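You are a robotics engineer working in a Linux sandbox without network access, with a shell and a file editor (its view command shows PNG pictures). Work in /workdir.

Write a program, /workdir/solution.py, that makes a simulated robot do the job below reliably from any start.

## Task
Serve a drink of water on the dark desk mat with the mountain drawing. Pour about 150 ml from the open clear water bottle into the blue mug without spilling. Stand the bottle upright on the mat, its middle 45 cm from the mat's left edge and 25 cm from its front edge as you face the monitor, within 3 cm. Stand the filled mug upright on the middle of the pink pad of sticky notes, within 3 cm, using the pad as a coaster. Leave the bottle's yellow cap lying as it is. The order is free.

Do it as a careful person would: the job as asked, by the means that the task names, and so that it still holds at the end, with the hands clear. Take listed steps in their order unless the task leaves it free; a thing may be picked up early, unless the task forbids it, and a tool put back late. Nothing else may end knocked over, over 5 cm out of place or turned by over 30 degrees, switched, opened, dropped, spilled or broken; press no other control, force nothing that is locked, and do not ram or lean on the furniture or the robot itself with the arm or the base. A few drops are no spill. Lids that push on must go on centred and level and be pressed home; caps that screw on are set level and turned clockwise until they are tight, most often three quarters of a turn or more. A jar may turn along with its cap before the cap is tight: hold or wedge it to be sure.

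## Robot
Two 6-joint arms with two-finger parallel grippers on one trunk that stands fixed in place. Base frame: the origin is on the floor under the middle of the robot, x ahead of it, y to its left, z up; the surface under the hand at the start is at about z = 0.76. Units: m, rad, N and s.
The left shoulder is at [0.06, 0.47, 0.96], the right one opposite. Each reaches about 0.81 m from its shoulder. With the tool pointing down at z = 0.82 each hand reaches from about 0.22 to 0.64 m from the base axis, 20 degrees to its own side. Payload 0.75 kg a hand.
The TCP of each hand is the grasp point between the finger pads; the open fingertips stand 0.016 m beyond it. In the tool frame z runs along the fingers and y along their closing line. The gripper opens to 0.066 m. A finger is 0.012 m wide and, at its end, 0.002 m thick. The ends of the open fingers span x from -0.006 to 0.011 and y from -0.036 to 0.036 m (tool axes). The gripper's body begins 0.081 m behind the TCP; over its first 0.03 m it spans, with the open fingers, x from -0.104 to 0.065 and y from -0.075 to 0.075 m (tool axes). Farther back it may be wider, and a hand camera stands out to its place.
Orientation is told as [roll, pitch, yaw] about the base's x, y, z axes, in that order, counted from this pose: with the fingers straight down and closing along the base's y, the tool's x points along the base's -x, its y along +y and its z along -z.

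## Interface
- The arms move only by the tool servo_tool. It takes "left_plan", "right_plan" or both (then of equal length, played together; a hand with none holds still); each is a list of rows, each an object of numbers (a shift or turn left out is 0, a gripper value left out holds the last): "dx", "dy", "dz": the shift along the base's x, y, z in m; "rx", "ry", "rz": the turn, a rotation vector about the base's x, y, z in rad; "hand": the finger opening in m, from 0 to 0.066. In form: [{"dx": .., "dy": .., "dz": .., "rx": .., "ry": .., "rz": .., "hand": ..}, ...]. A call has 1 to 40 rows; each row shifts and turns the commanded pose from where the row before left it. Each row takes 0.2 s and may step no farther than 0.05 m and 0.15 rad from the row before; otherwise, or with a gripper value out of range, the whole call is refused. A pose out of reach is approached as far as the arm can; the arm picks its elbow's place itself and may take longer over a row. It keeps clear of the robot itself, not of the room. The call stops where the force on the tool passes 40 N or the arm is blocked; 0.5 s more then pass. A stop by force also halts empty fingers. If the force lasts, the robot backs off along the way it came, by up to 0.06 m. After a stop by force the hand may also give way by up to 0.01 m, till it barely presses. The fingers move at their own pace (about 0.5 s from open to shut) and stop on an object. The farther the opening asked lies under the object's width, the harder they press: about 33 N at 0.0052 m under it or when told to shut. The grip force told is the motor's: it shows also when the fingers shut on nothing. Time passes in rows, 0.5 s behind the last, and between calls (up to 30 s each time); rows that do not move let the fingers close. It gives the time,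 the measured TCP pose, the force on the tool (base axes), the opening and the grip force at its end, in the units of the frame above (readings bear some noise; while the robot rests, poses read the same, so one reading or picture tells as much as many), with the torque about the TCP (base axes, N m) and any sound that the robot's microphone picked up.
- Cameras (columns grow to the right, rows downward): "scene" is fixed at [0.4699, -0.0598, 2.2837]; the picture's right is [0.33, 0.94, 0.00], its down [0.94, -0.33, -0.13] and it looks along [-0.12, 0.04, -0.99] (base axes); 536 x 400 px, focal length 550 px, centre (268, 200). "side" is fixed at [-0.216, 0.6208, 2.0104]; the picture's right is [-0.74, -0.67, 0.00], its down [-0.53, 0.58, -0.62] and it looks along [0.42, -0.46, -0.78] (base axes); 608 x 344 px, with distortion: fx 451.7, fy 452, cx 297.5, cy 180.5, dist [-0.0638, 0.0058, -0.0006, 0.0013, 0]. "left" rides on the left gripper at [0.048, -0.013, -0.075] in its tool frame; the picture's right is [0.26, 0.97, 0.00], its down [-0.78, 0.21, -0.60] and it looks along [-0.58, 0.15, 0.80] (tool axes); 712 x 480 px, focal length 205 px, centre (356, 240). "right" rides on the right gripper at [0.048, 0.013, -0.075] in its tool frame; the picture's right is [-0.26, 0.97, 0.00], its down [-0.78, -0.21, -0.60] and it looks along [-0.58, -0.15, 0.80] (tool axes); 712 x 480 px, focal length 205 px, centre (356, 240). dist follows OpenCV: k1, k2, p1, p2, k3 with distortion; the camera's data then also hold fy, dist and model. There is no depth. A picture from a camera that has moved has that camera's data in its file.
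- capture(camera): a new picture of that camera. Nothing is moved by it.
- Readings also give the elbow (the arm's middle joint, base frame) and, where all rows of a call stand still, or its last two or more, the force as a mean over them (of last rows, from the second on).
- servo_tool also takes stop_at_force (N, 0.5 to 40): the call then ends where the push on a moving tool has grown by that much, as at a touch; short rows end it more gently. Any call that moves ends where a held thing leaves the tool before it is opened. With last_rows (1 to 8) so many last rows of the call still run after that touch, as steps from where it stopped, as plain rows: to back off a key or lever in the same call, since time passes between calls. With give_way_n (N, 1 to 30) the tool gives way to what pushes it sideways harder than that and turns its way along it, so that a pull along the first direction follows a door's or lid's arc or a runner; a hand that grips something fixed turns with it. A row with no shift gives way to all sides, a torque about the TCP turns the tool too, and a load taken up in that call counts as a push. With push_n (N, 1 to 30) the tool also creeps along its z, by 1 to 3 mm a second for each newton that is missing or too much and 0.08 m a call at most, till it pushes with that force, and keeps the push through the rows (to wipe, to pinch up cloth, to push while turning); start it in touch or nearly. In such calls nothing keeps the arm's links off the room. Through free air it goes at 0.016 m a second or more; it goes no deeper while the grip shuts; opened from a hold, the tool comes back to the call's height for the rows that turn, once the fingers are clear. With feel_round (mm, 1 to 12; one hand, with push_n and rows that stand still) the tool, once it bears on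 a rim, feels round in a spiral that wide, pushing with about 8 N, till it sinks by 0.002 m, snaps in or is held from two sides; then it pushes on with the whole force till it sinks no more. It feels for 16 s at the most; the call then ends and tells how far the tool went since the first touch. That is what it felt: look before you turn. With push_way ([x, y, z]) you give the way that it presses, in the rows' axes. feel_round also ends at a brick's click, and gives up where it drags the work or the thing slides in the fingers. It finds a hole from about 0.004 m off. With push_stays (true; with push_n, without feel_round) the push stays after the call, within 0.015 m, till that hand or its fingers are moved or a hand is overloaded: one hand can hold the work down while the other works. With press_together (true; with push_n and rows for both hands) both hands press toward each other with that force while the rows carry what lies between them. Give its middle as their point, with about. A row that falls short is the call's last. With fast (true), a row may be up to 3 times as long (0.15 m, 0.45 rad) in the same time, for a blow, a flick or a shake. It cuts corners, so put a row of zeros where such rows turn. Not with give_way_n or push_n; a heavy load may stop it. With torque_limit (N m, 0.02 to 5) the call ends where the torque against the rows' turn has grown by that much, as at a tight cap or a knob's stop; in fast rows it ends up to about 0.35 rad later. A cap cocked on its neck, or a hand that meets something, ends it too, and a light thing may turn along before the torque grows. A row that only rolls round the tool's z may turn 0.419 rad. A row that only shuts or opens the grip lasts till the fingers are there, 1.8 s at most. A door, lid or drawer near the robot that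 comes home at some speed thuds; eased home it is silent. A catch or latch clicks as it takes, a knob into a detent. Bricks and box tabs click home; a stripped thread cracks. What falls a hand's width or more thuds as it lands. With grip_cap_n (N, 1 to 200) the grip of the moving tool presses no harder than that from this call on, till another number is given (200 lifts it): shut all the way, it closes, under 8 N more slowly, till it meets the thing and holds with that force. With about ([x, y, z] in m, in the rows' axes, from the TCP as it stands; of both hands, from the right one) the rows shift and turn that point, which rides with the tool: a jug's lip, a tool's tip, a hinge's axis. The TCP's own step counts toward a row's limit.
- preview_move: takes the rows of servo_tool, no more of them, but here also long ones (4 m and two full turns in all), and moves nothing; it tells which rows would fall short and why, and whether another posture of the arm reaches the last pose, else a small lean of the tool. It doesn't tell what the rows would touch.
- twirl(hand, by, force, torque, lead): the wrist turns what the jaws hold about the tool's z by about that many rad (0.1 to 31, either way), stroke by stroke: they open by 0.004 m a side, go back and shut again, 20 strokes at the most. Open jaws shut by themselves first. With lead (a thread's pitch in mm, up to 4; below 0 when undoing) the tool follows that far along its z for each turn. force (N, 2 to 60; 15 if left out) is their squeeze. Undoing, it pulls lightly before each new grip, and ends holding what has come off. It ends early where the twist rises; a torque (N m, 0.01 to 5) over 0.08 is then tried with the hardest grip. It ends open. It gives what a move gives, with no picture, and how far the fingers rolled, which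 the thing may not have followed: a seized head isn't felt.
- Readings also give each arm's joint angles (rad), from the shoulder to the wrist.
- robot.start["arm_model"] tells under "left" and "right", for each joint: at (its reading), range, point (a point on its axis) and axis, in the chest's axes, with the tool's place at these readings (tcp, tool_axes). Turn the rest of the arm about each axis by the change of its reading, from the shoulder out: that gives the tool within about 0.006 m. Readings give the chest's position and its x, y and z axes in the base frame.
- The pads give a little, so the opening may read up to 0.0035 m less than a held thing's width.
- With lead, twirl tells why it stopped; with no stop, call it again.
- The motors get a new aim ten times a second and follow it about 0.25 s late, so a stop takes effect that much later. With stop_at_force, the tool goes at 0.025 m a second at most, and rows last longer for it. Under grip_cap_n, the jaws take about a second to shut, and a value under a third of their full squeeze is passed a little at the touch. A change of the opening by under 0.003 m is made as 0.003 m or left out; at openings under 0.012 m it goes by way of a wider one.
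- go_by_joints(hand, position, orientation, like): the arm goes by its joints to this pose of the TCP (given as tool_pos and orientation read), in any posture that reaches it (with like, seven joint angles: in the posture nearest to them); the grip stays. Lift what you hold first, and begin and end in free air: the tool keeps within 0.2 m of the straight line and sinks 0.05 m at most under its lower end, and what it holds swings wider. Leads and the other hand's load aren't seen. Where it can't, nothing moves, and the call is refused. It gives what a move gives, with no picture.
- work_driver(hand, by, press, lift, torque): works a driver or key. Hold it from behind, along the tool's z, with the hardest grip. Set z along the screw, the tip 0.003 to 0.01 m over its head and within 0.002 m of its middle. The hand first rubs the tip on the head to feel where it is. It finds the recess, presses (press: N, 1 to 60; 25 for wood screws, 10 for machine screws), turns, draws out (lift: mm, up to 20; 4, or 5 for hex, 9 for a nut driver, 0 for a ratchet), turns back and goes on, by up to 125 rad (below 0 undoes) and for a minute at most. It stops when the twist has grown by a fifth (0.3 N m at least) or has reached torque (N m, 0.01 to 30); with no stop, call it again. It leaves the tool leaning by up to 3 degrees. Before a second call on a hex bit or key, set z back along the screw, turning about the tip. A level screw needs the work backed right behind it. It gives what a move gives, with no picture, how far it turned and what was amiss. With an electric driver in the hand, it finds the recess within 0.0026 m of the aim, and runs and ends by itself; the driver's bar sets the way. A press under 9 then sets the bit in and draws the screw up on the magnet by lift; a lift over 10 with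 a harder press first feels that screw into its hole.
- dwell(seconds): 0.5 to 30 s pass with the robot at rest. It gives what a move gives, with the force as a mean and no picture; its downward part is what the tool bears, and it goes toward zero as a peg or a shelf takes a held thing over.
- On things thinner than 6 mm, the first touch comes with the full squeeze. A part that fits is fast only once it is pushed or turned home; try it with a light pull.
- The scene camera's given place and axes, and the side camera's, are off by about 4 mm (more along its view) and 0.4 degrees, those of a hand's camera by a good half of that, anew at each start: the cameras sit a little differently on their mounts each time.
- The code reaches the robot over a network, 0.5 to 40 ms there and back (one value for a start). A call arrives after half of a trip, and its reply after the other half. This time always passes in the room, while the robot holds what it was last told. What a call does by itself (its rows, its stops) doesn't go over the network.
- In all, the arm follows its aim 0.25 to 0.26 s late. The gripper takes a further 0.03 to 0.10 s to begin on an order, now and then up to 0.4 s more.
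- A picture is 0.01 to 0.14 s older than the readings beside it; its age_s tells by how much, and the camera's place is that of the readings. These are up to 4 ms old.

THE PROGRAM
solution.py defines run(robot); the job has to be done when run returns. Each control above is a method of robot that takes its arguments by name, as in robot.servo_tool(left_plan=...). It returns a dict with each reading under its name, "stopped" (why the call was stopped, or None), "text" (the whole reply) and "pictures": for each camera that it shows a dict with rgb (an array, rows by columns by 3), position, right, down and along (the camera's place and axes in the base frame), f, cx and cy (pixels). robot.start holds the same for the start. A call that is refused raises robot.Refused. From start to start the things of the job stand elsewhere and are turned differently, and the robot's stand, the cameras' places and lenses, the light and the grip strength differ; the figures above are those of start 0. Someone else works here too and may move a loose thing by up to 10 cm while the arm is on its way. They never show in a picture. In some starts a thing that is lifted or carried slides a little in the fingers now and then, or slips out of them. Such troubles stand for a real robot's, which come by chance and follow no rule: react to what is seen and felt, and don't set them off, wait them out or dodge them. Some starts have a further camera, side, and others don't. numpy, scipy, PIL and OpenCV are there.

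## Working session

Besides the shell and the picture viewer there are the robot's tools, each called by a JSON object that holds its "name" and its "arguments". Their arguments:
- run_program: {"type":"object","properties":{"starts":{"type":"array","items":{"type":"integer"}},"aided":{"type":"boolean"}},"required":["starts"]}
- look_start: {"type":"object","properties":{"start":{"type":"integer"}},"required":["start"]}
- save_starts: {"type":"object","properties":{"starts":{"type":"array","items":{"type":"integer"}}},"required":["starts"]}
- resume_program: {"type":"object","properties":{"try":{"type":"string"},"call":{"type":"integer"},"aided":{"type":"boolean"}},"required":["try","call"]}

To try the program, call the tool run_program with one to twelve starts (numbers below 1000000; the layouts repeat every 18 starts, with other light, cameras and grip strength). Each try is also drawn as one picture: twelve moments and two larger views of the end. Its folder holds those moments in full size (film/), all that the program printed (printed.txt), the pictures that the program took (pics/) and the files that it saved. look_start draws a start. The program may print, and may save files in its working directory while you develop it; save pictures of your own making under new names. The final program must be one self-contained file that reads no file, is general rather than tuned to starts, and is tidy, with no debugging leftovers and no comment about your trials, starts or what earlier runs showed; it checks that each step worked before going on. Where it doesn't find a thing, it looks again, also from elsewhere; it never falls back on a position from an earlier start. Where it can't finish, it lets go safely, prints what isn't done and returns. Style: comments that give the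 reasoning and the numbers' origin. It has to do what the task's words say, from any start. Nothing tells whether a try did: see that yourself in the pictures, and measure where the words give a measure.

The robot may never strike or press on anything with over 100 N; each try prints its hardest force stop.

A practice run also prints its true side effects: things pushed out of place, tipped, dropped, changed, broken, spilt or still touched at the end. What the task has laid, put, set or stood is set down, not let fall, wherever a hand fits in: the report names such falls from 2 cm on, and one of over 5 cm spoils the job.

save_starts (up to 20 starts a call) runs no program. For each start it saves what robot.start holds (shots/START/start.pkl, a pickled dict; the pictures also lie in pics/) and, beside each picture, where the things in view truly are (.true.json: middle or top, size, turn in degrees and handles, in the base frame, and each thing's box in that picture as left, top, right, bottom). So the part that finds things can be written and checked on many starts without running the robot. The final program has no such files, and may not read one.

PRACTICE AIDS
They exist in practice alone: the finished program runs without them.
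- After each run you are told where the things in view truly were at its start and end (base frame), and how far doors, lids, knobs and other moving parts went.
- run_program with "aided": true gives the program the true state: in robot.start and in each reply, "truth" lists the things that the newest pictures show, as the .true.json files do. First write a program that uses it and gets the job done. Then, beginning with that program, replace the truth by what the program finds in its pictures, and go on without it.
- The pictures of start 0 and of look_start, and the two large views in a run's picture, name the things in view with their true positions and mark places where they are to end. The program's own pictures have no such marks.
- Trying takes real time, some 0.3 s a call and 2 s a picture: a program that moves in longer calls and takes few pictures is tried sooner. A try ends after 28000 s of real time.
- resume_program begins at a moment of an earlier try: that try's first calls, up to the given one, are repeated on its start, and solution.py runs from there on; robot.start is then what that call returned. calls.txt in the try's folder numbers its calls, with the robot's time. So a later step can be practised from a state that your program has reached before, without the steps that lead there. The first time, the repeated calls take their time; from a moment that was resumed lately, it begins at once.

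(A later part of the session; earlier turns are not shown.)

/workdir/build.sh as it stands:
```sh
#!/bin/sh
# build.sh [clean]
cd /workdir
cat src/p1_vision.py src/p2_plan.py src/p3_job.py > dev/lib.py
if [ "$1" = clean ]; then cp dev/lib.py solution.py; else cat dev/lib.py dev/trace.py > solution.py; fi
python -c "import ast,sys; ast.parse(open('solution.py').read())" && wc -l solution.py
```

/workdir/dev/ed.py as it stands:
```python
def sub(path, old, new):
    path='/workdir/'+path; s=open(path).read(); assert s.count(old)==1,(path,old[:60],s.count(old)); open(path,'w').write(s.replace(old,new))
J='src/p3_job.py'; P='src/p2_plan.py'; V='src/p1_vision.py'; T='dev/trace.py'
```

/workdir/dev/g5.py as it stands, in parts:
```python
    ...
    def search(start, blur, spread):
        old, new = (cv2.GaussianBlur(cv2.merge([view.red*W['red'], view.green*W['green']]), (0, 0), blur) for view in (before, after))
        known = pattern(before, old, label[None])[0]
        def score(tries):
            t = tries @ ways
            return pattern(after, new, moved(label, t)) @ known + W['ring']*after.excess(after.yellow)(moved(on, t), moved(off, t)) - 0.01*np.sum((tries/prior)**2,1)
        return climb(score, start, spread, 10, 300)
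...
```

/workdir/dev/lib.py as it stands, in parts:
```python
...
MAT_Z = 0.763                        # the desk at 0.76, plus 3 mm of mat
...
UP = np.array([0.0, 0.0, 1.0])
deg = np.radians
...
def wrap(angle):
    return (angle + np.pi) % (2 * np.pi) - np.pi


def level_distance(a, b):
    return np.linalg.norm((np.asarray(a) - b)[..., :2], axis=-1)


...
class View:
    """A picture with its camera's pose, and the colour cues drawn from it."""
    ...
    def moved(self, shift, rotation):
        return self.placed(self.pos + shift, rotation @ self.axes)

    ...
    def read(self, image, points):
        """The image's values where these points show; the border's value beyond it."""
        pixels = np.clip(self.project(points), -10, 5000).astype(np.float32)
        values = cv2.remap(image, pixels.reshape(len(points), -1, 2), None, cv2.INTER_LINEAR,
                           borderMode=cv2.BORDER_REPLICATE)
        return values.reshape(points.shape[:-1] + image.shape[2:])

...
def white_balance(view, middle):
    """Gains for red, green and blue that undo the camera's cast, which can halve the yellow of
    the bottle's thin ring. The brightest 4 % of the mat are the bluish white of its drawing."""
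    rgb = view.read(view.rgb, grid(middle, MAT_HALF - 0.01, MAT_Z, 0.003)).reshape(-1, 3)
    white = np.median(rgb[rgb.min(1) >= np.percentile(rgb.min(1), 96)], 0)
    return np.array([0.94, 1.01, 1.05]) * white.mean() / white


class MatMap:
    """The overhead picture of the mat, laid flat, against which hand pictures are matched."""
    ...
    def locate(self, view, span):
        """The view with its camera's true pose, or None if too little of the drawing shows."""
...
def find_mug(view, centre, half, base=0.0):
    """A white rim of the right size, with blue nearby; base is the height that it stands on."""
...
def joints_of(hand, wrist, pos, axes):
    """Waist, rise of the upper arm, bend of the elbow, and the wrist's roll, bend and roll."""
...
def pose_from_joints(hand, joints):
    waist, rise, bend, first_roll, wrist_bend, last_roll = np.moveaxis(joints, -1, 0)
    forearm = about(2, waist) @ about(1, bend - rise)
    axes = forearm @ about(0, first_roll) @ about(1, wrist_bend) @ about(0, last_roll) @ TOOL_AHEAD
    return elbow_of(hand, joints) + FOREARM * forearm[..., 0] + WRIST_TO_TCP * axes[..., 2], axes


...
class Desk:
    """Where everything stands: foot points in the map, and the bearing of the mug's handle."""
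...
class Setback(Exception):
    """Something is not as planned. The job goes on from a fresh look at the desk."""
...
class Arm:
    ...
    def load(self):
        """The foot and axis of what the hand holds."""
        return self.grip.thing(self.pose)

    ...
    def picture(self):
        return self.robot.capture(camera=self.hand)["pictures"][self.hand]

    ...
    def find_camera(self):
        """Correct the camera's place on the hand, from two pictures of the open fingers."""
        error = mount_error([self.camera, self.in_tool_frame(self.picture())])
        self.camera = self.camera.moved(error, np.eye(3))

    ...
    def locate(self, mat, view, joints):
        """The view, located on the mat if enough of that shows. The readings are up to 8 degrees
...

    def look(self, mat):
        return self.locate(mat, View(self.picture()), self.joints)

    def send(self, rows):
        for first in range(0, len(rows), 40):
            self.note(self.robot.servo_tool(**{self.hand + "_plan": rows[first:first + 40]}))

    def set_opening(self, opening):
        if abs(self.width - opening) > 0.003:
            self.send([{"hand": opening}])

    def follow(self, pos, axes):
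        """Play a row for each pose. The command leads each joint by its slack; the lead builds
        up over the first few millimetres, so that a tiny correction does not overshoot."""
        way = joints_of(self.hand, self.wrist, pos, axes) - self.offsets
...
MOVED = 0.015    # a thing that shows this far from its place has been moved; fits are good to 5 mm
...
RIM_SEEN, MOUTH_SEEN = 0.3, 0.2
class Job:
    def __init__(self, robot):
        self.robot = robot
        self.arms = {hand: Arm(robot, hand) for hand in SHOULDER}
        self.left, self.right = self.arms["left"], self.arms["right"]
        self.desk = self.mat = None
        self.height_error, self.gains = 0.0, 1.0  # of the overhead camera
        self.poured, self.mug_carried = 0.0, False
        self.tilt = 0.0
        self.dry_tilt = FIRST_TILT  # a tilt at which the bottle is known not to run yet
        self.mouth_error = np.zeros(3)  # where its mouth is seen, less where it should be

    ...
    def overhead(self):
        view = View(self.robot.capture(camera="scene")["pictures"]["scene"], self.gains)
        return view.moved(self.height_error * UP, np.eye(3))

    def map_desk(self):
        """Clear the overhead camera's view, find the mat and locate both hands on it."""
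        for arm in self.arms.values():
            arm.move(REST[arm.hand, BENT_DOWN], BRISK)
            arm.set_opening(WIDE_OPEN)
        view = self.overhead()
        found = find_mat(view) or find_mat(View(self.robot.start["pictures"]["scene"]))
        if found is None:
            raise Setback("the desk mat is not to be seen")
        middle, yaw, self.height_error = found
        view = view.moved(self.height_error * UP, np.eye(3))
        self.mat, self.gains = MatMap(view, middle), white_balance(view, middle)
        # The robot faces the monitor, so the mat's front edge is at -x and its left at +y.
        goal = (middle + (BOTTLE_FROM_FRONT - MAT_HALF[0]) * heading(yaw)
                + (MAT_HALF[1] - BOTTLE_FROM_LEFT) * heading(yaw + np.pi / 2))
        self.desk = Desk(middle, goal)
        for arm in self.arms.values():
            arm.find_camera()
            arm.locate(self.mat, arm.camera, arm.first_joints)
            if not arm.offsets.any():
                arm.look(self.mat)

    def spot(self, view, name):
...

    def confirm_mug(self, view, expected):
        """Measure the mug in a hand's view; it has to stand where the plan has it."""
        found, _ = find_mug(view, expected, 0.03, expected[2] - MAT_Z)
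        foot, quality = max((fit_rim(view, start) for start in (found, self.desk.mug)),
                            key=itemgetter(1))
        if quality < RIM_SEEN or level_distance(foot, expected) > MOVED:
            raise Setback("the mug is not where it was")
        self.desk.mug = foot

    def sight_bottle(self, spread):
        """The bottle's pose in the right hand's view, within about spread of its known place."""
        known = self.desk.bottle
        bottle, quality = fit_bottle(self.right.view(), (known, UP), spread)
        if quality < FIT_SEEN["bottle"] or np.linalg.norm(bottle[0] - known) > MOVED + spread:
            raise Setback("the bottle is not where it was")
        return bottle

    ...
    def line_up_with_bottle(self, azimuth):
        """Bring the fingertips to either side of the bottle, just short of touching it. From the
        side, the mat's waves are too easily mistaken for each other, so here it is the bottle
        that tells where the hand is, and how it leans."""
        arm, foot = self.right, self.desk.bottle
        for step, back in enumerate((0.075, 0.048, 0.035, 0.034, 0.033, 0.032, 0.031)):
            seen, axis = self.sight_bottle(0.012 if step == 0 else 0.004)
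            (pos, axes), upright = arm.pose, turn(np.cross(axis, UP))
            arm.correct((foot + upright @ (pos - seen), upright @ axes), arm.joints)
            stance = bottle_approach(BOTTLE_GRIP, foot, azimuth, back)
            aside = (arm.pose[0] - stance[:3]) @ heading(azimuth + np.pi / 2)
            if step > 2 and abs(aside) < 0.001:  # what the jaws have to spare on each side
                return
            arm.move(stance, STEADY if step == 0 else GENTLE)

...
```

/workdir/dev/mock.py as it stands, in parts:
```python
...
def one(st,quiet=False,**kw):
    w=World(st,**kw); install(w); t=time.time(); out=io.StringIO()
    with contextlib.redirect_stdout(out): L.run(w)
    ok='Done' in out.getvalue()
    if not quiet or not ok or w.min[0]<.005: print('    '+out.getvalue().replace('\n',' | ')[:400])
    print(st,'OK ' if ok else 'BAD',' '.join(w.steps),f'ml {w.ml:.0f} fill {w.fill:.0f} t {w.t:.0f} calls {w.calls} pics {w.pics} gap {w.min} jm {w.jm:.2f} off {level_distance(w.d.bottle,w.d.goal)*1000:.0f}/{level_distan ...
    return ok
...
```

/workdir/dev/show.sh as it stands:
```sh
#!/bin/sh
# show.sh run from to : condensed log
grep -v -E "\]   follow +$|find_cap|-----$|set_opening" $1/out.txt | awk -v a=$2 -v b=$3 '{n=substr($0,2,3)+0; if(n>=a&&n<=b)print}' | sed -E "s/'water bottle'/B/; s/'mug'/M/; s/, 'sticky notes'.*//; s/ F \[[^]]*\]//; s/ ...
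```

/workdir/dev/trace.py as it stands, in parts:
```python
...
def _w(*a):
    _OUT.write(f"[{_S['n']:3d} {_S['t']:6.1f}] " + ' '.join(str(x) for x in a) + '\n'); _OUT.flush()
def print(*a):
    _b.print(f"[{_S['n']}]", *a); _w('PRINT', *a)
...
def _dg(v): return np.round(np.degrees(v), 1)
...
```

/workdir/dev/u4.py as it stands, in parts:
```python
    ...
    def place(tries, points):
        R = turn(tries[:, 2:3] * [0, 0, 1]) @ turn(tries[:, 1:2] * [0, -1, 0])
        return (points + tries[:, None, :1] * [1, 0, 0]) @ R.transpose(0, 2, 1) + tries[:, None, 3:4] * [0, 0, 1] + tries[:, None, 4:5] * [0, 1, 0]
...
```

View /workdir/runs/021_start1058/film.png

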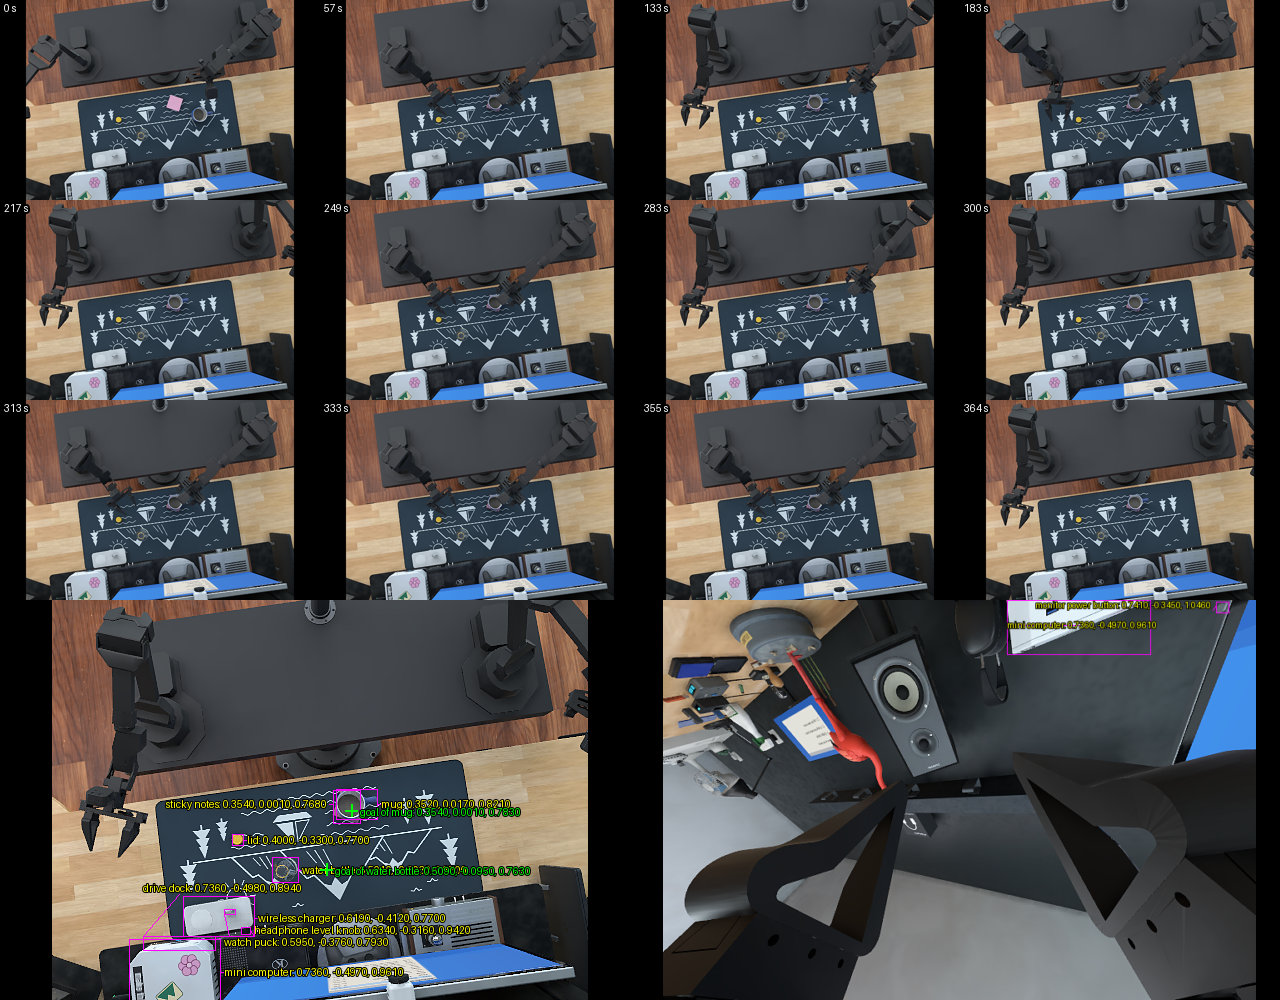

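```bash
cd /workdir; dev/show.sh runs/021_start1058 0 10 | cut -c1-220; echo; for r in runs/0{17,18,19,20,21}_start*; do [ -f $r/out.txt ] && echo "$r $(grep -m1 'correct right' $r/out.txt | sed 's/.*offs//; s/ q.*//') | $(grep -m1 'fit_bottle' $r/out.txt | sed 's/.*dlabel//') | $(grep -A1 -m1 'fit_bottle' $r/out.txt | tail -1 | sed 's/.*offs//; s/ q.*//' | cut -c1-50)"; done; ls runs | tr '\n' ' ' | cut -c1-3000
```

```text
[ 1 3.6] move left to [ 240. 550. 1060.] err(tool) [ 1.3 1.6 -2.5] rot [1.9 0. 0.1] w 0.0660 sl [ 2. 16. 7. 5. 5. 5.] 
[ 2 5.5] move right to [ 240. -550. 1060.] err(tool) [-0.2 0.2 -5.7] rot [ 0.2 -0.6 0.5] w 0.0660 sl [ 2. 16. 7. 5. 5. 5.] 
[ 3 5.5] truth {B: ([501, -203, 870], 0), M: ([440, 140, 811], 0)
[ 3 5.5] find_mat [ 446.8 -110.1 763. ] -0.4 4.2 (0.3s)
[ 3 5.5] white_balance [102. 100. 99.] 
[ 4 5.5] truth {B: ([501, -203, 870], 0), M: ([440, 140, 811], 0)
[ 4 5.5] find_camera left [ 44.6 -12.2 -74.4] 
[ 4 5.5] locate span 8 [-8.7 1.4 2.6] [0.9 2.7 1.5] (0.7s)
[ 4 5.5] correct left offs [-0.3 0.5 0.6 -2. 2. -2.2] q [ 25.6 108.5 106.2 -1.1 93.8 55.6] 
[ 5 5.5] truth {B: ([501, -203, 870], 0), M: ([440, 140, 811], 0)
[ 5 5.5] find_camera right [ 49.6 13.8 -73.1] 
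[ 5 5.5] locate span 8 [-17. -9.9 1.8] [-1.5 -0.1 1.2] (0.4s)
[ 5 5.5] correct right offs [-2.5 1.5 1.4 -1. -1.1 -3.7] q [-24. 110. 106.6 0.2 92.8 -33.5] 
[ 6 5.5] truth {B: ([501, -203, 870], 0), M: ([440, 140, 811], 0)
[ 6 5.5] find_pad [340.6 -2.1 763. ] q 0.76 
[ 6 5.5] find_mug [426.8 116.9 763. ] q 0.71 
[ 6 5.5] fit_rim [426.6 117.5 763. ] q 0.62 
[ 6 5.5] find_handle 90.0 
[ 6 5.5] find_bottle [ 488.8 -207.1 763. ] q 0.25 
[ 6 5.5] carry_mug left pitch 90.0 side 1.0 az -103.9->-104.3 to [340.6 -2.1 773. ] merit 31.3
[ 7 8.4] plan_route room [52.9 55. ] min 52.9 len 462.5 
[ 8 11.1] move left to [339.2 264.7 974.9] err(tool) [ 1.1 -2.7 2.9] rot [-0.2 0.6 -0.2] w 0.0300 sl [ 2. 16. 7. 5. 5. 5.] 
[ 9 11.1] truth {B: ([501, -203, 870], 0), M: ([440, 140, 811], 0)
[ 9 11.1] find_pad [340.6 -1.9 763. ] q 0.76 
[ 9 11.1] find_mug [426.8 116.9 763. ] q 0.71 
[ 9 11.1] fit_rim [426.3 117.6 763. ] q 0.61 
[ 9 11.1] find_bottle [ 488.8 -207.1 763. ] q 0.24 
[ 10 11.1] truth {B: ([501, -203, 870], 0), M: ([440, 140, 811], 0)
[ 10 11.1] locate span 3 [-1.2 -0.3 0. ] [ 0.1 -0.3 -0.1] (0.6s)
[ 10 11.1] correct left offs [-0.6 0.7 0.8 -1.7 1.8 -2.5] q [-35.8 78. 94.9 1.3 72.2 44.8] 
[ 10 11.1] plan_route room [91. 55.] min 55.0 len 155.0 

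runs/020_start1031  [-0.9  1.5  1.7  2.2  0.6  0.7] |  [1.2 3.6 7.8] lean [-0.2  0.3] q 1.71 (1.5s) |  [-1.8 -0.7  1.5  1.9  0.1 -1. ]
runs/020_start1033  [-0.9 -0.2 -0.1  1.8  0.4 -0.2] |  [ 0.5 -3.4 -2.2] lean [1.6 1.1] q 1.49 (1.3s) |  [-0.1 -2.2 -0.   1.6 -3.4  1. ]
runs/020_start1047  [ 0.4 -0.1 -0.4 -1.6 -0.1 -4. ] |  [ 0.9  0.8 -0.5] lean [1.9 0.5] q 1.45 (1.2s) |  [ 1.4 -3.   0.  -2.3 -3.   0. ]
runs/020_start1052  [-3.4  1.1  1.5  4.1  1.3 -2. ] |  [ 0.7 -0.1  0.5] lean [2.3 1.1] q 1.37 (1.2s) |  [-2.6 -0.3  2.   3.6  0.7  2. ]
runs/020_start1053  [ 0.2 -0.9 -1.5 -0.3  2.3  2.1] |  [ 4.9 -5.9  0.2] lean [ 0.3 -0.1] q 1.42 (1.4s) |  [ 1.3 -0.3 -0.2  0.9  2.9  1. ]
runs/020_start1054  [-0.2  0.7  0.5  3.7  1.2 -2.3] |  [-0.4 -1.   1.6] lean [ 0.8 -1.6] q 1.41 (1.1s) |  [ 0.1 -1.1 -0.4  3.3 -0.1 -2.5]
runs/020_start1055  [ 0.1 -0.2  1.6 -1.5 -2.7 -0.8] |  [-1.3 -6.8 -3.4] lean [ 1.2 -0.6] q 1.61 (1.4s) |  [ 1.2  0.2  0.9 -0.9 -1.2 -1.3]
runs/020_start1056  [ 0.1  0.2 -0.1 -0.8  1.1  1.4] |  [ 1.3 -2.3  2.6] lean [-0.9  1.2] q 1.14 (1.3s) |  [ 0.2 -2.1 -0.2 -0.   0.2  0. ]
runs/020_start1057  [ 2.   0.8  1.1 -4.  -0.1  3.1] |  [-0.5  6.5  6.3] lean [ 1.5 -2. ] q 1.04 (1.3s) |  [ 1.1  1.9  1.2 -5.   0.9  2.2]
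runs/021_start1052  [-3.4  1.1  1.5  4.1  1.3 -2. ] |  [ 0.3 -0.2  0.1] lean [2.1 1.2] q 1.36 (1.3s) |  [-2.7 -0.   2.   3.6  0.8  1.8]
runs/021_start1055  [ 0.1 -0.3  1.6 -1.5 -2.7 -0.8] |  [-0.7 -6.1 -3.2] lean [ 1.1 -0.7] q 1.56 (1.2s) |  [ 1.1  0.4  1.1 -1.  -1.1 -1.2]
runs/021_start1058  [-2.5  1.5  1.4 -1.  -1.1 -3.7] |  [ 23.2 -26.5   6.1] lean [0.3 2.7] q 1.11 (1.2s) | [ 49   55.7] PRINT Setback: the bottle is not wher
runs/021_start1059  [-0.8 -0.3 -0.3 -0.1 -0.6 -3.5] |  [-3.  -8.6  4. ] lean [0.6 1.9] q 1.29 (1.1s) |  [-0.7 -2.6 -1.5 -1.1 -1.1 -0.3]
runs/021_start1060  [ 0.2  0.5  0.3  0.5 -1.4  0.9] |  [0.8 2.2 3.7] lean [ 1.1 -1.4] q 1.36 (1.5s) |  [-0.1  0.4  0.8  0.7 -1.  -1.5]
runs/021_start1061  [ 1.1 -0.8 -1.  -0.9 -1.   3.5] |  [ 2.7 -2.3 -2.6] lean [0.9 0.6] q 1.43 (1.1s) |  [ 1.3 -1.3 -0.1  0.1 -2.1  1.4]
runs/021_start1062  [-2.   0.7  1.3  0.1  1.5 -4.1] |  [-6.2 -9.2  2.6] lean [-1.3  0.6] q 1.45 (1.1s) |  [-1.8 -0.2 -1.1 -0.1  3.6 -2.7]
runs/021_start1063  [ 2.2 -0.  -0.6 -7.2 -0.4 -3. ] |  [3.2 6.5 7.6] lean [ 0.7 -0.5] q 1.34 (1.1s) |  [ 1.9 -1.6  0.7 -7.3 -3.4 -3.9]
002_start0 003_start5 004_start5 005_start0 006_start3 006_start8 007_start1 007_start10 007_start12 007_start16 007_start2 007_start4 007_start6 007_start9 008_start11 008_start13 008_start14 008_start15 008_start17 008_start19 008_start20 008_start26 008_start3 008_start34 008_start5 008_start7 009_start11 009_start14 009_start26 009_start34 009_start40 009_start41 009_start42 009_start43 009_start44 009_start45 009_start46 009_start48 010_start1008 010_start1009 010_start1010 010_start1011 010_start1012 010_start1013 010_start1014 010_start1015 010_start1016 010_start1017 010_start1018 010_start1019 011_start1012 011_start1020 011_start1021 011_start1022 011_start1023 011_start1024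 011_start1025 011_start1030 012_start1028 012_start1031 012_start1033 012_start1037 013_start1028 013_start1031 013_start1033 013_start1035 013_start1037 014_start1044 014_start1045 014_start1046 014_start1047 014_start1048 014_start1049 014_start1050 014_start1051 020_start1031 020_start1033 020_start1047 020_start1052 020_start1053 020_start1054 020_start1055 020_start1056 020_start1057 021_start1052 021_start1055 021_start1058 021_start1059 021_start1060 021_start1061 021_start1062 021_start1063 
```

View /workdir/runs/021_start1058/pics/053_right.png

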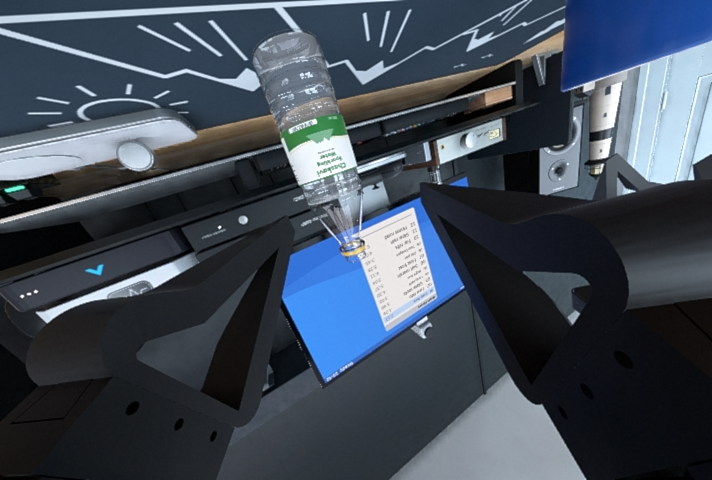

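```bash
cd /workdir/dev; cat common.py; cat > w11.py <<'E'
from common import *
import lib as L, json, pickle, sys
from lib import *
from PIL import Image
np.set_printoptions(precision=1,suppress=True,linewidth=200)
run='/workdir/runs/021_start1058/'
def pic(n,cam):
    j=json.load(open(f'{run}pics/{n:03d}_{cam}.json')); j['rgb']=np.array(Image.open(f'{run}pics/{n:03d}_{cam}.png').convert('RGB')); return j
print(json.load(open(run+'pics/000_right.json')))
print(open(run+'calls.txt').read()[:900])
E
python w11.py
```

```text
import pickle, json, glob, numpy as np, cv2
from scipy.spatial.transform import Rotation as Rot
def load(st): return pickle.load(open(f'/workdir/shots/{st}/start.pkl','rb'))
def truth(st):
    T={}
    for f in glob.glob(f'/workdir/shots/{st}/pics/*.true.json'):
        for t in json.load(open(f))['things']:
            if 'centre' in t: T[t['name']]=t
    return T
def pic(path):
    p=json.load(open(path.replace('.png','.json'))); p={k:(np.array(v) if isinstance(v,list) else v) for k,v in p.items()}
    p['rgb']=np.ascontiguousarray(cv2.imread(path)[:,:,::-1]); return p
def sheet(ims,cols,out,rgb=True):
    ims=list(ims)
    while len(ims)%cols: ims.append(np.zeros_like(ims[0]))
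    im=np.vstack([np.hstack(ims[i:i+cols]) for i in range(0,len(ims),cols)])
    cv2.imwrite(out,im[:,:,::-1] if rgb and im.ndim==3 else im)
def runlog(run):
    """log entries, and pictures by call number"""
    d=sorted(glob.glob(f'/workdir/runs/{run}*' if not run.endswith('/') else f'/workdir/runs/{run[:-1]}'))[0]; L=pickle.load(open(d+'/log.pkl','rb'))
    ns=[int(l.split()[0]) for l in open(d+'/calls.txt') if 'capture' in l]
    fs=sorted(f for f in glob.glob(d+'/pics/*.png') if not f.split('/')[-1].startswith('000'))
    assert len(ns)==len(fs),(len(ns),len(fs))
    return d,L,dict(zip(ns,fs))
{'position': [0.2766, -0.7132, 1.1501], 'right': [0.2561, 0.9665, 0.0145], 'down': [0.7908, -0.2182, 0.5718], 'along': [0.5558, -0.135, -0.8203], 'f': 204.6, 'cx': 356.0, 'cy': 240.0, 'age_s': 0.017}
1 3.6 s servo_tool
2 5.5 s servo_tool
3 5.5 s capture
4 5.9 s capture
5 6.6 s capture
6 7.1 s capture
7 8.4 s servo_tool
8 11.1 s servo_tool
9 11.2 s capture
10 11.4 s capture
11 13.7 s servo_tool
12 13.7 s capture
13 15.6 s servo_tool
14 15.6 s capture
15 17.3 s servo_tool
16 18.2 s servo_tool
17 19.5 s servo_tool
18 19.5 s capture
19 20.6 s capture
20 21.8 s servo_tool
21 23.6 s servo_tool
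22 23.6 s capture
23 23.7 s capture
24 25.4 s servo_tool
25 27.2 s servo_tool
26 27.2 s capture
27 27.4 s capture
28 29.5 s servo_tool
29 30.2 s servo_tool
30 30.9 s servo_tool
31 31.6 s servo_tool
32 32.3 s servo_tool
33 33.3 s servo_tool
34 35.2 s servo_tool
35 35.2 s capture
36 39.9 s servo_tool
37 39.9 s capture
38 41.1 s servo_tool
39 44.2 s servo_tool
40 44.2 s capture
41 44.4 s capture
42 46.7 s servo_tool
43 46.7 s capture
44 50.4 s go_by_joints
45 53.2 s servo_tool
46 53.2 s capture
47 55.7 
```

View /workdir/runs/021_start1058/pics/000_right.png

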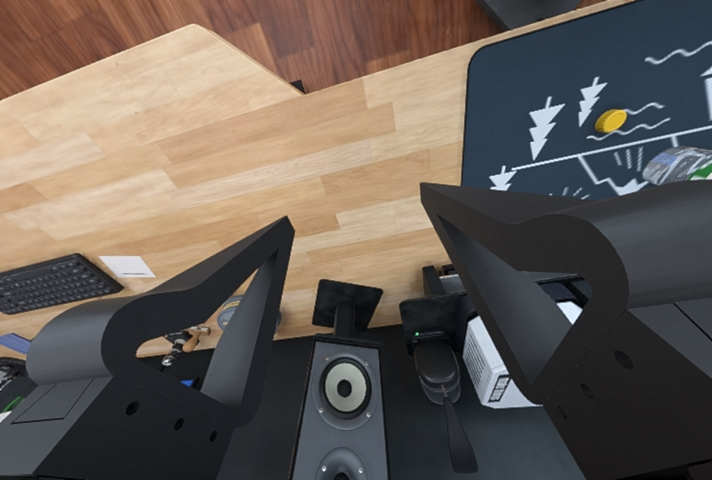

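```bash
cd /workdir/dev; cat > w12.py <<'E'
from common import *
import lib as L, re
from lib import *
np.set_printoptions(precision=0,suppress=True,linewidth=220)
num=lambda s:np.array(re.findall(r'-?\d+\.?\d*',s),float)
rows=[]
for d in sorted(glob.glob('/workdir/runs/01[0-4]_*')+glob.glob('/workdir/runs/02*')):
    try: T=open(d+'/out.txt').read().split('\n')
    except: continue
    fixes={'left':[],'right':[]}; sight=None; pad=None; tpad=None
    for i,l in enumerate(T):
        if 'find_pad' in l and pad is None: pad=num(l.split('find_pad')[1])[:2]/1000
        if "'sticky notes'" in l and tpad is None: tpad=num(l.split("'sticky notes'")[1])[:2]/1000
        if 'fit_bottle' in l:
            dl=num(l.split('dlabel')[1])[:3]/1000; sight=i; break
        m=re.search(r'correct (left|right) offs (\[.*\]) q (\[.*\])',l)
        if m: fixes[m[1]].append((deg(num(m[2])),deg(num(m[3]))))
    if sight is None or not fixes['right'] or not fixes['left']: continue
    mv=[l for l in T[:sight] if 'move right to' in l][-1]
    Lg=pickle.load(open(d+'/log.pkl','rb')); n=int(T[sight][1:4])
    q1=[e for e in Lg if e['kind']=='follow' and e['hand']=='right' and e['n']<=n][-1]['got']
    off,q0=fixes['right'][-1]
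    true=pose_from_joints('right',q1+off)[0]-dl
    sh={h:[pose_from_joints(h,q+o)[0]-pose_from_joints(h,q)[0] for o,q in fixes[h]] for h in fixes}
    def pred(s):
        p,R=pose_from_joints('right',q0+off); o=wrap(joints_of('right',1,p-s,R)-q0)
        return pose_from_joints('right',q1+o)[0]+s-true
    s=(sh['left'][0]+sh['right'][0])/2*[1,1,0]
    ts=np.r_[pad-tpad,0] if tpad is not None and pad is not None else np.full(3,np.nan)
    raw=pose_from_joints('right',q1)[0]-true
    e=[dl,pred(s),pred(ts) if np.isfinite(ts[0]) else ts,raw+s,raw]
    rows.append([np.linalg.norm(x) for x in e])
    print(d[-13:],len(fixes['right']),'waist',np.degrees([q0[0],q1[0]]),'L',sh['left'][0]*1000,'R',sh['right'][0]*1000,'true',ts[:2]*1000,'err',np.array(rows[-1])*1000)
R=np.array(rows)*1000; np.set_printoptions(precision=1); print(np.nanmean(R,0),np.nanmax(R,0))
E
python w12.py
```

```text
011_start1012 1 waist [-25. -10.] L [-3. -5.  0.] R [-0.  2. -2.] true [-2.  3.] err [3. 4. 2. 7. 6.]
011_start1020 1 waist [-26.  -4.] L [-0. -5. -5.] R [-0. -1.  5.] true [-2.  6.] err [ 6.  3. 10.  7.  5.]
011_start1021 1 waist [-24. -33.] L [-3. -1. -3.] R [  2. -10.   1.] true [-0.  3.] err [ 8.  9.  8. 24. 20.]
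011_start1022 1 waist [-25.  30.] L [-6. -1.  3.] R [ 6. -2.  8.] true [ 7. -4.] err [15. 15. 14.  8.  7.]
011_start1023 1 waist [-25.  72.] L [10.  5.  5.] R [-1. -2. -2.] true [ 2. -6.] err [13. 18. 15.  4.  4.]
011_start1024 1 waist [-25. -28.] L [-1.  8.  8.] R [ 2.  2. -0.] true [ 1. -1.] err [6. 8. 6. 7. 6.]
011_start1025 1 waist [-25. -11.] L [-6. -5.  1.] R [-2.  4. -4.] true [-15.  -1.] err [ 9. 11. 20. 11. 14.]
011_start1030 1 waist [-25. -11.] L [-13.  -9.  -9.] R [ 5.  4. -4.] true [-9. 10.] err [ 7. 12.  5. 14. 13.]
012_start1028 1 waist [-25.  43.] L [-3. -0. -2.] R [12. -4.  7.] true [6. 9.] err [ 5.  5. 23. 12. 11.]
013_start1028 1 waist [-25.  43.] L [-2.  0. -3.] R [12. -4.  7.] true [6. 9.] err [ 5.  8. 25. 14. 12.]
013_start1033 1 waist [-25.  57.] L [-5.  3. -1.] R [1. 3. 2.] true [-2.  4.] err [ 3.  5.  6. 12.  9.]
013_start1035 6 waist [64. -5.] L [ -1. -10.  -2.] R [-3. -2.  4.] true [2. 0.] err [ 8. 13.  7. 13. 11.]
013_start1037 1 waist [-24.  27.] L [7. 6. 3.] R [ 4. -8.  4.] true [ 8. -4.] err [11. 18. 17. 17. 11.]Traceback (most recent call last):
  File "/workdir/dev/w12.py", line 20, in <module>
    Lg=pickle.load(open(d+'/log.pkl','rb')); n=int(T[sight][1:4])
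EOFError: Ran out of input
```

```bash
cd /workdir/dev; sed -i "s|    Lg=pickle.load(open(d+'/log.pkl','rb')); n=int(T\[sight\]\[1:4\])|    try: Lg=pickle.load(open(d+'/log.pkl','rb')); n=int(T[sight][1:4])\n    except Exception: continue|" w12.py; python w12.py | tail -n +14; ls /workdir/runs/010_start1008
```

```text
020_start1031 1 waist [-25. -18.] L [-6. -4. -0.] R [-7.  9. -4.] true [-8. -2.] err [ 9.  9. 13. 13. 10.]
020_start1033 1 waist [-24.  52.] L [-5.  3. -1.] R [ 1.  3. -0.] true [-2.  3.] err [ 4.  5.  5. 12.  9.]
020_start1047 1 waist [-25.  71.] L [ 2. -2.  4.] R [-0. -5.  2.] true [-3. -1.] err [ 1.  1.  6. 12.  9.]
020_start1052 1 waist [-25.  78.] L [12.  2. 22.] R [-8.  7. -3.] true [ -0. -12.] err [ 1.  8. 12. 35. 31.]
020_start1053 1 waist [-25.  -5.] L [ -7. -12.  -6.] R [-2.  0.  5.] true [-0.  3.] err [ 8.  5. 10. 16. 10.]
020_start1054 1 waist [-25.  75.] L [-14.  -2. -11.] R [-1. 14.  1.] true [-11.   7.] err [ 2.  8. 13. 17. 13.]
020_start1055 1 waist [-24.  27.] L [ 1. -1. -1.] R [ 2. -6. -9.] true [-3. -4.] err [ 8.  8. 14. 20. 16.]
020_start1056 1 waist [-25.  -5.] L [ 3. -4. -3.] R [-5. -1.  1.] true [0. 0.] err [4. 4. 4. 7. 7.]
020_start1057 1 waist [-25. -36.] L [-0. -5.  0.] R [-7. -5. -3.] true [-7. -3.] err [ 9. 11. 12. 21. 22.]
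021_start1052 1 waist [-25.  78.] L [13.  1. 24.] R [-8.  7. -3.] true [ -0. -11.] err [ 0.  8. 12. 35. 31.]
021_start1055 1 waist [-24.  27.] L [ 1. -1. -1.] R [ 2. -6. -9.] true [-3. -5.] err [ 7.  7. 13. 20. 17.]
021_start1058 1 waist [-24.  43.] L [ -6. -11.  -1.] R [-8. -9. -2.] true [-13.  -3.] err [36. 17. 13. 25. 23.]
021_start1059 1 waist [-24.  69.] L [ 5.  5. -2.] R [ 2. -4.  1.] true [ 5. -3.] err [10. 13. 15.  7.  9.]
021_start1060 1 waist [-25. -27.] L [-4.  9.  2.] R [4. 1. 0.] true [4. 3.] err [4. 5. 7. 5. 3.]
021_start1061 1 waist [-25.  -8.] L [-5.  0.  3.] R [ 8. -3.  2.] true [4. 7.] err [ 4.  5. 13. 12. 10.]
021_start1062 1 waist [-26.  42.] L [11.  7. -3.] R [-12.  -1.  -4.] true [ 4. -8.] err [11.  9. 19. 18. 16.]
021_start1063 1 waist [-24.  40.] L [ 9. -2.  0.] R [ -4. -17.   5.] true [ 1. -9.] err [10. 15. 16. 43. 34.]
[ 7.6  8.9 11.8 15.6 13.2] [35.7 17.8 24.6 43.4 34.1]
calls.txt
film
film.png
pics
printed.txt
solution.py
```

```bash
cd /workdir/dev; python - <<'E'
s=open('w12.py').read()
s=s.replace("    off,q0=fixes['right'][-1]\n","""    for h in fixes:
        e=[e for e in Lg if e['kind']=='follow' and e['hand']==h][0]; fixes[h][0]=(fixes[h][0][0],wrap(e['want'][-1]-e['outcome'][0]))
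    off,q0=fixes['right'][-1]
""")
s=s.replace("e=[dl,pred(s),","e=[dl,pred(s/2),pred(s),")
open('w12.py','w').write(s)
E
python w12.py
```

```text
011_start1012 1 waist [ 51. -10.] L [-5.  2.  3.] R [-3.  2. -0.] true [-2.  3.] err [3. 3. 3. 4. 3. 6.]
011_start1020 1 waist [60. -4.] L [-7. -3.  1.] R [-2.  1.  2.] true [-2.  6.] err [ 6.  8. 10.  4.  6.  5.]
011_start1021 1 waist [ 49. -33.] L [2. 4. 2.] R [ 7.  3. -2.] true [-0.  3.] err [ 8.  6.  6.  7. 21. 20.]
011_start1022 1 waist [50. 30.] L [ 8. 12.  3.] R [-1.  8.  6.] true [ 7. -4.] err [15. 14. 15. 17. 10.  7.]
011_start1023 1 waist [32. 72.] L [ -1. -12.   2.] R [ 2. -4.  0.] true [ 2. -6.] err [13. 11. 10. 12. 11.  4.]
011_start1024 1 waist [ 49. -28.] L [2. 1. 0.] R [-2.  2.  2.] true [ 1. -1.] err [6. 6. 7. 6. 6. 6.]
011_start1025 1 waist [ 60. -11.] L [-7.  4.  4.] R [-9.  2.  1.] true [-15.  -1.] err [ 9.  8.  7.  4.  7. 14.]
011_start1030 1 waist [ 60. -11.] L [-10.  11.   2.] R [-10.   9.  -4.] true [-9. 10.] err [ 7. 13. 18. 18.  6. 13.]
012_start1028 1 waist [51. 43.] L [4. 7. 1.] R [ 5. 11. -1.] true [6. 9.] err [ 5.  2.  2.  2.  1. 11.]
013_start1028 1 waist [51. 43.] L [ 5.  7. -1.] R [ 5. 11. -1.] true [6. 9.] err [ 5.  2.  1.  1.  3. 12.]
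013_start1033 1 waist [-36.  57.] L [-1.  2. -1.] R [-0.  1.  1.] true [-2.  4.] err [ 3.  2.  3.  6. 10.  9.]
013_start1035 6 waist [64. -5.] L [-3.  4.  2.] R [ 1. -4.  1.] true [2. 0.] err [ 8.  9. 10.  7. 11. 11.]
013_start1037 1 waist [ 0. 27.] L [ 8. -4.  0.] R [ 7. -6.  2.] true [ 8. -4.] err [11. 10.  9. 10. 20. 11.]
020_start1031 1 waist [ 40. -18.] L [-5.  6.  1.] R [-9. -5.  1.] true [-8. -2.] err [ 9.  7.  6.  7. 12. 10.]
020_start1033 1 waist [-36.  52.] L [-3.  3.  0.] R [-0.  1. -1.] true [-2.  3.] err [ 4.  3.  3.  5. 11.  9.]
020_start1047 1 waist [50. 71.] L [1. 1. 3.] R [ 3. -0.  2.] true [-3. -1.] err [1. 1. 2. 3. 9. 9.]
020_start1052 1 waist [49. 78.] L [ 6. -2.  1.] R [ -2. -13.  -0.] true [ -0. -12.] err [ 1.  1.  2.  6. 24. 31.]
020_start1053 1 waist [40. -5.] L [-5.  9.  2.] R [-1. -1.  2.] true [-0.  3.] err [ 8.  7.  7.  6. 11. 10.]
020_start1054 1 waist [51. 75.] L [-7. 11. -3.] R [-13.   2.   3.] true [-11.   7.] err [ 2.  2.  1.  1. 19. 13.]
020_start1055 1 waist [-25.  27.] L [-4. -6. -0.] R [  2.  -6. -10.] true [-3. -4.] err [ 8.  9. 12. 11. 19. 16.]
020_start1056 1 waist [60. -5.] L [-7. -7.  2.] R [-0. -5.  2.] true [0. 0.] err [ 4.  8. 14.  4. 10.  7.]
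020_start1057 1 waist [ 32. -36.] L [-9. -3.  3.] R [-3. -4. -0.] true [-7. -3.] err [ 9.  5.  3.  3. 18. 22.]
021_start1052 1 waist [49. 78.] L [ 4. -2.  2.] R [ -2. -13.  -0.] true [ -0. -11.] err [ 0.  2.  3.  7. 23. 31.]
021_start1055 1 waist [-25.  27.] L [-4. -6. -0.] R [  2.  -6. -10.] true [-3. -5.] err [ 7.  8. 11. 10. 19. 17.]
021_start1058 1 waist [-44.  43.] L [-13.   4.   1.] R [-16. -11.   2.] true [-13.  -3.] err [36. 26. 16. 17. 16. 23.]
021_start1059 1 waist [37. 69.] L [ 2. -7.  0.] R [ 6. -2. -0.] true [ 5. -3.] err [10. 10. 10. 11. 11.  9.]
021_start1060 1 waist [ 27. -27.] L [ 7.  5. -2.] R [1. 4. 2.] true [4. 3.] err [ 4.  7. 10.  9.  7.  3.]
021_start1061 1 waist [60. -8.] L [1. 6. 5.] R [-1.  9. -1.] true [4. 7.] err [ 4.  3. 10. 10.  6. 10.]
021_start1062 1 waist [61. 42.] L [  7. -14.  -4.] R [  8. -16.  -1.] true [ 4. -8.] err [11.  6.  7.  5. 12. 16.]
021_start1063 1 waist [-44.  40.] L [ -4. -13.   2.] R [ -4. -11.   5.] true [ 1. -9.] err [10. 10. 17. 12. 41. 34.]
[ 7.6  7.   7.8  7.5 12.7 13.2] [35.7 25.7 17.9 18.2 41.4 34.1]
```

```bash
cd /workdir; python - <<'E'
import sys; sys.path.insert(0,'dev')
from ed import *
sub(J,'''    def look(self, mat):
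        return self.locate(mat, View(self.picture()), self.joints)
''','''    def look(self, mat):
        return self.locate(mat, View(self.picture()), self.joints)

    def locate_anew(self, mat):
        """Locate the hand by its picture from the start, or failing that by a new one. Returns
        how far its place on the map then lay from its reading."""
        self.offsets, joints = np.zeros(6), self.first_joints
        self.locate(mat, self.camera, joints)
        if not self.offsets.any():
            joints = self.joints
            self.look(mat)
        (located, read), _ = pose_from_joints(self.hand, np.array([joints + self.offsets, joints]))
        return located - read
''')
sub(J,'''        self.height_error, self.gains = 0.0, 1.0  # of the overhead camera
''','''        self.camera_error, self.gains = np.zeros(3), 1.0  # of the overhead camera
        self.leeway = {"mug": 0.0, "bottle": 0.0}
''')
sub(J,'''        return view.moved(self.height_error * UP, np.eye(3))

    def map_desk''','''        return view.moved(self.camera_error, np.eye(3))

    def map_desk''')
sub(J,'''        middle, yaw, self.height_error = found
        view = view.moved(self.height_error * UP, np.eye(3))
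        self.mat, self.gains = MatMap(view, middle), white_balance(view, middle)
''','''        middle, yaw, height_error = found
        # The camera's 0.4 degrees shift the map by a centimetre or two. Left to the joints'
        # offsets, that would double as an arm swings round, so the map is moved to agree with
        # the hands' readings on average.
        self.mat = MatMap(view.moved(height_error * UP, np.eye(3)), middle)
        for arm in self.arms.values():
            arm.find_camera()
        shift = np.mean([arm.locate_anew(self.mat) for arm in self.arms.values()], 0) * [1, 1, 0]
        self.camera_error, middle = height_error * UP - shift, middle - shift
        view = view.moved(self.camera_error, np.eye(3))
        self.mat, self.gains = MatMap(view, middle), white_balance(view, middle)
        for arm in self.arms.values():
            arm.locate_anew(self.mat)
''')
sub(J,'''        self.desk = Desk(middle, goal)
        for arm in self.arms.values():
            arm.find_camera()
            arm.locate(self.mat, arm.camera, arm.first_joints)
            if not arm.offsets.any():
                arm.look(self.mat)
''','''        self.desk = Desk(middle, goal)
''')
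sub(J,'''    def confirm_mug(self, view, expected):
        """Measure the mug in a hand's view; it has to stand where the plan has it."""
        found, _ = find_mug(view, expected, 0.03, expected[2] - MAT_Z)
''','''    def missed(self, name):
        """The setback of a hand not seeing a thing in its place. If the thing has not been moved,
        the hand is farther off than reckoned, so the next look for it has more leeway."""
        self.leeway[name] = min(self.leeway[name] + 0.01, 0.03)
        return Setback(f"the {name} is not where it was")

    def confirm_mug(self, view, expected):
        """Measure the mug in a hand's view; it has to stand where the plan has it."""
        limit = MOVED + self.leeway["mug"]
        found, _ = find_mug(view, expected, limit + 0.015, expected[2] - MAT_Z)
''')
sub(J,'''        if quality < RIM_SEEN or level_distance(foot, expected) > MOVED:
            raise Setback("the mug is not where it was")
''','''        if quality < RIM_SEEN or level_distance(foot, expected) > limit:
            raise self.missed("mug")
''')
sub(J,'''            raise Setback("the bottle is not where it was")
        return bottle''','''            raise self.missed("bottle")
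        return bottle''')
sub(J,'''self.sight_bottle(0.012 if step == 0 else 0.004)''','''self.sight_bottle(0.012 + self.leeway["bottle"] if step == 0 else 0.004)''')
E
./build.sh; awk 'length>100' dev/lib.py; cat > dev/inject2.py <<'E'


# ======== test hook: spoil the right hand's first fix ========
_map0 = Job.map_desk
def _map(self):
    _map0(self)
    x = self.robot.start['pictures']['scene']['position'][0]
    rng = np.random.default_rng(int(abs(x) * 1e5))
    if abs(x - _SPARE2) > 1e-4:
        self.right.offsets = self.right.offsets + deg([rng.choice([-4.5, 4.5]), 0, 0, 0, 0, 0]); _w('SPOILT', _dg(self.right.offsets))
Job.map_desk = _map
E
python -c "
import json; print(json.load(open('runs/021_start1058/pics/000_scene.json'))['position'])"
cd dev; timeout 500 python mock.py plain 12 0 4 8 16
```

```text
1948 solution.py
[0.4432, -0.1048, 2.3427]
0 OK  lm rb ml 156 fill 387 t 147 calls 89 pics 86 gap (0.013, 'right@115') jm 0.26 off 0/5/13 bend 1.72 cpu 1
4 OK  lm lm rb rm ml 153 fill 411 t 216 calls 125 pics 117 gap (0.01, 'right@152') jm 0.26 off 0/5/13 bend 1.39 cpu 3
    The mug holds 154 ml. | Done: the drink is served. | 
8 OK  lm rb rm ml 154 fill 366 t 190 calls 109 pics 108 gap (0.003, 'right@116') jm 0.26 off 8/6/12 bend 1.67 cpu 2
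16 OK  rb rm ml 149 fill 279 t 158 calls 94 pics 97 gap (0.014, 'right@62') jm 0.25 off 1/5/13 bend 1.61 cpu 3
```

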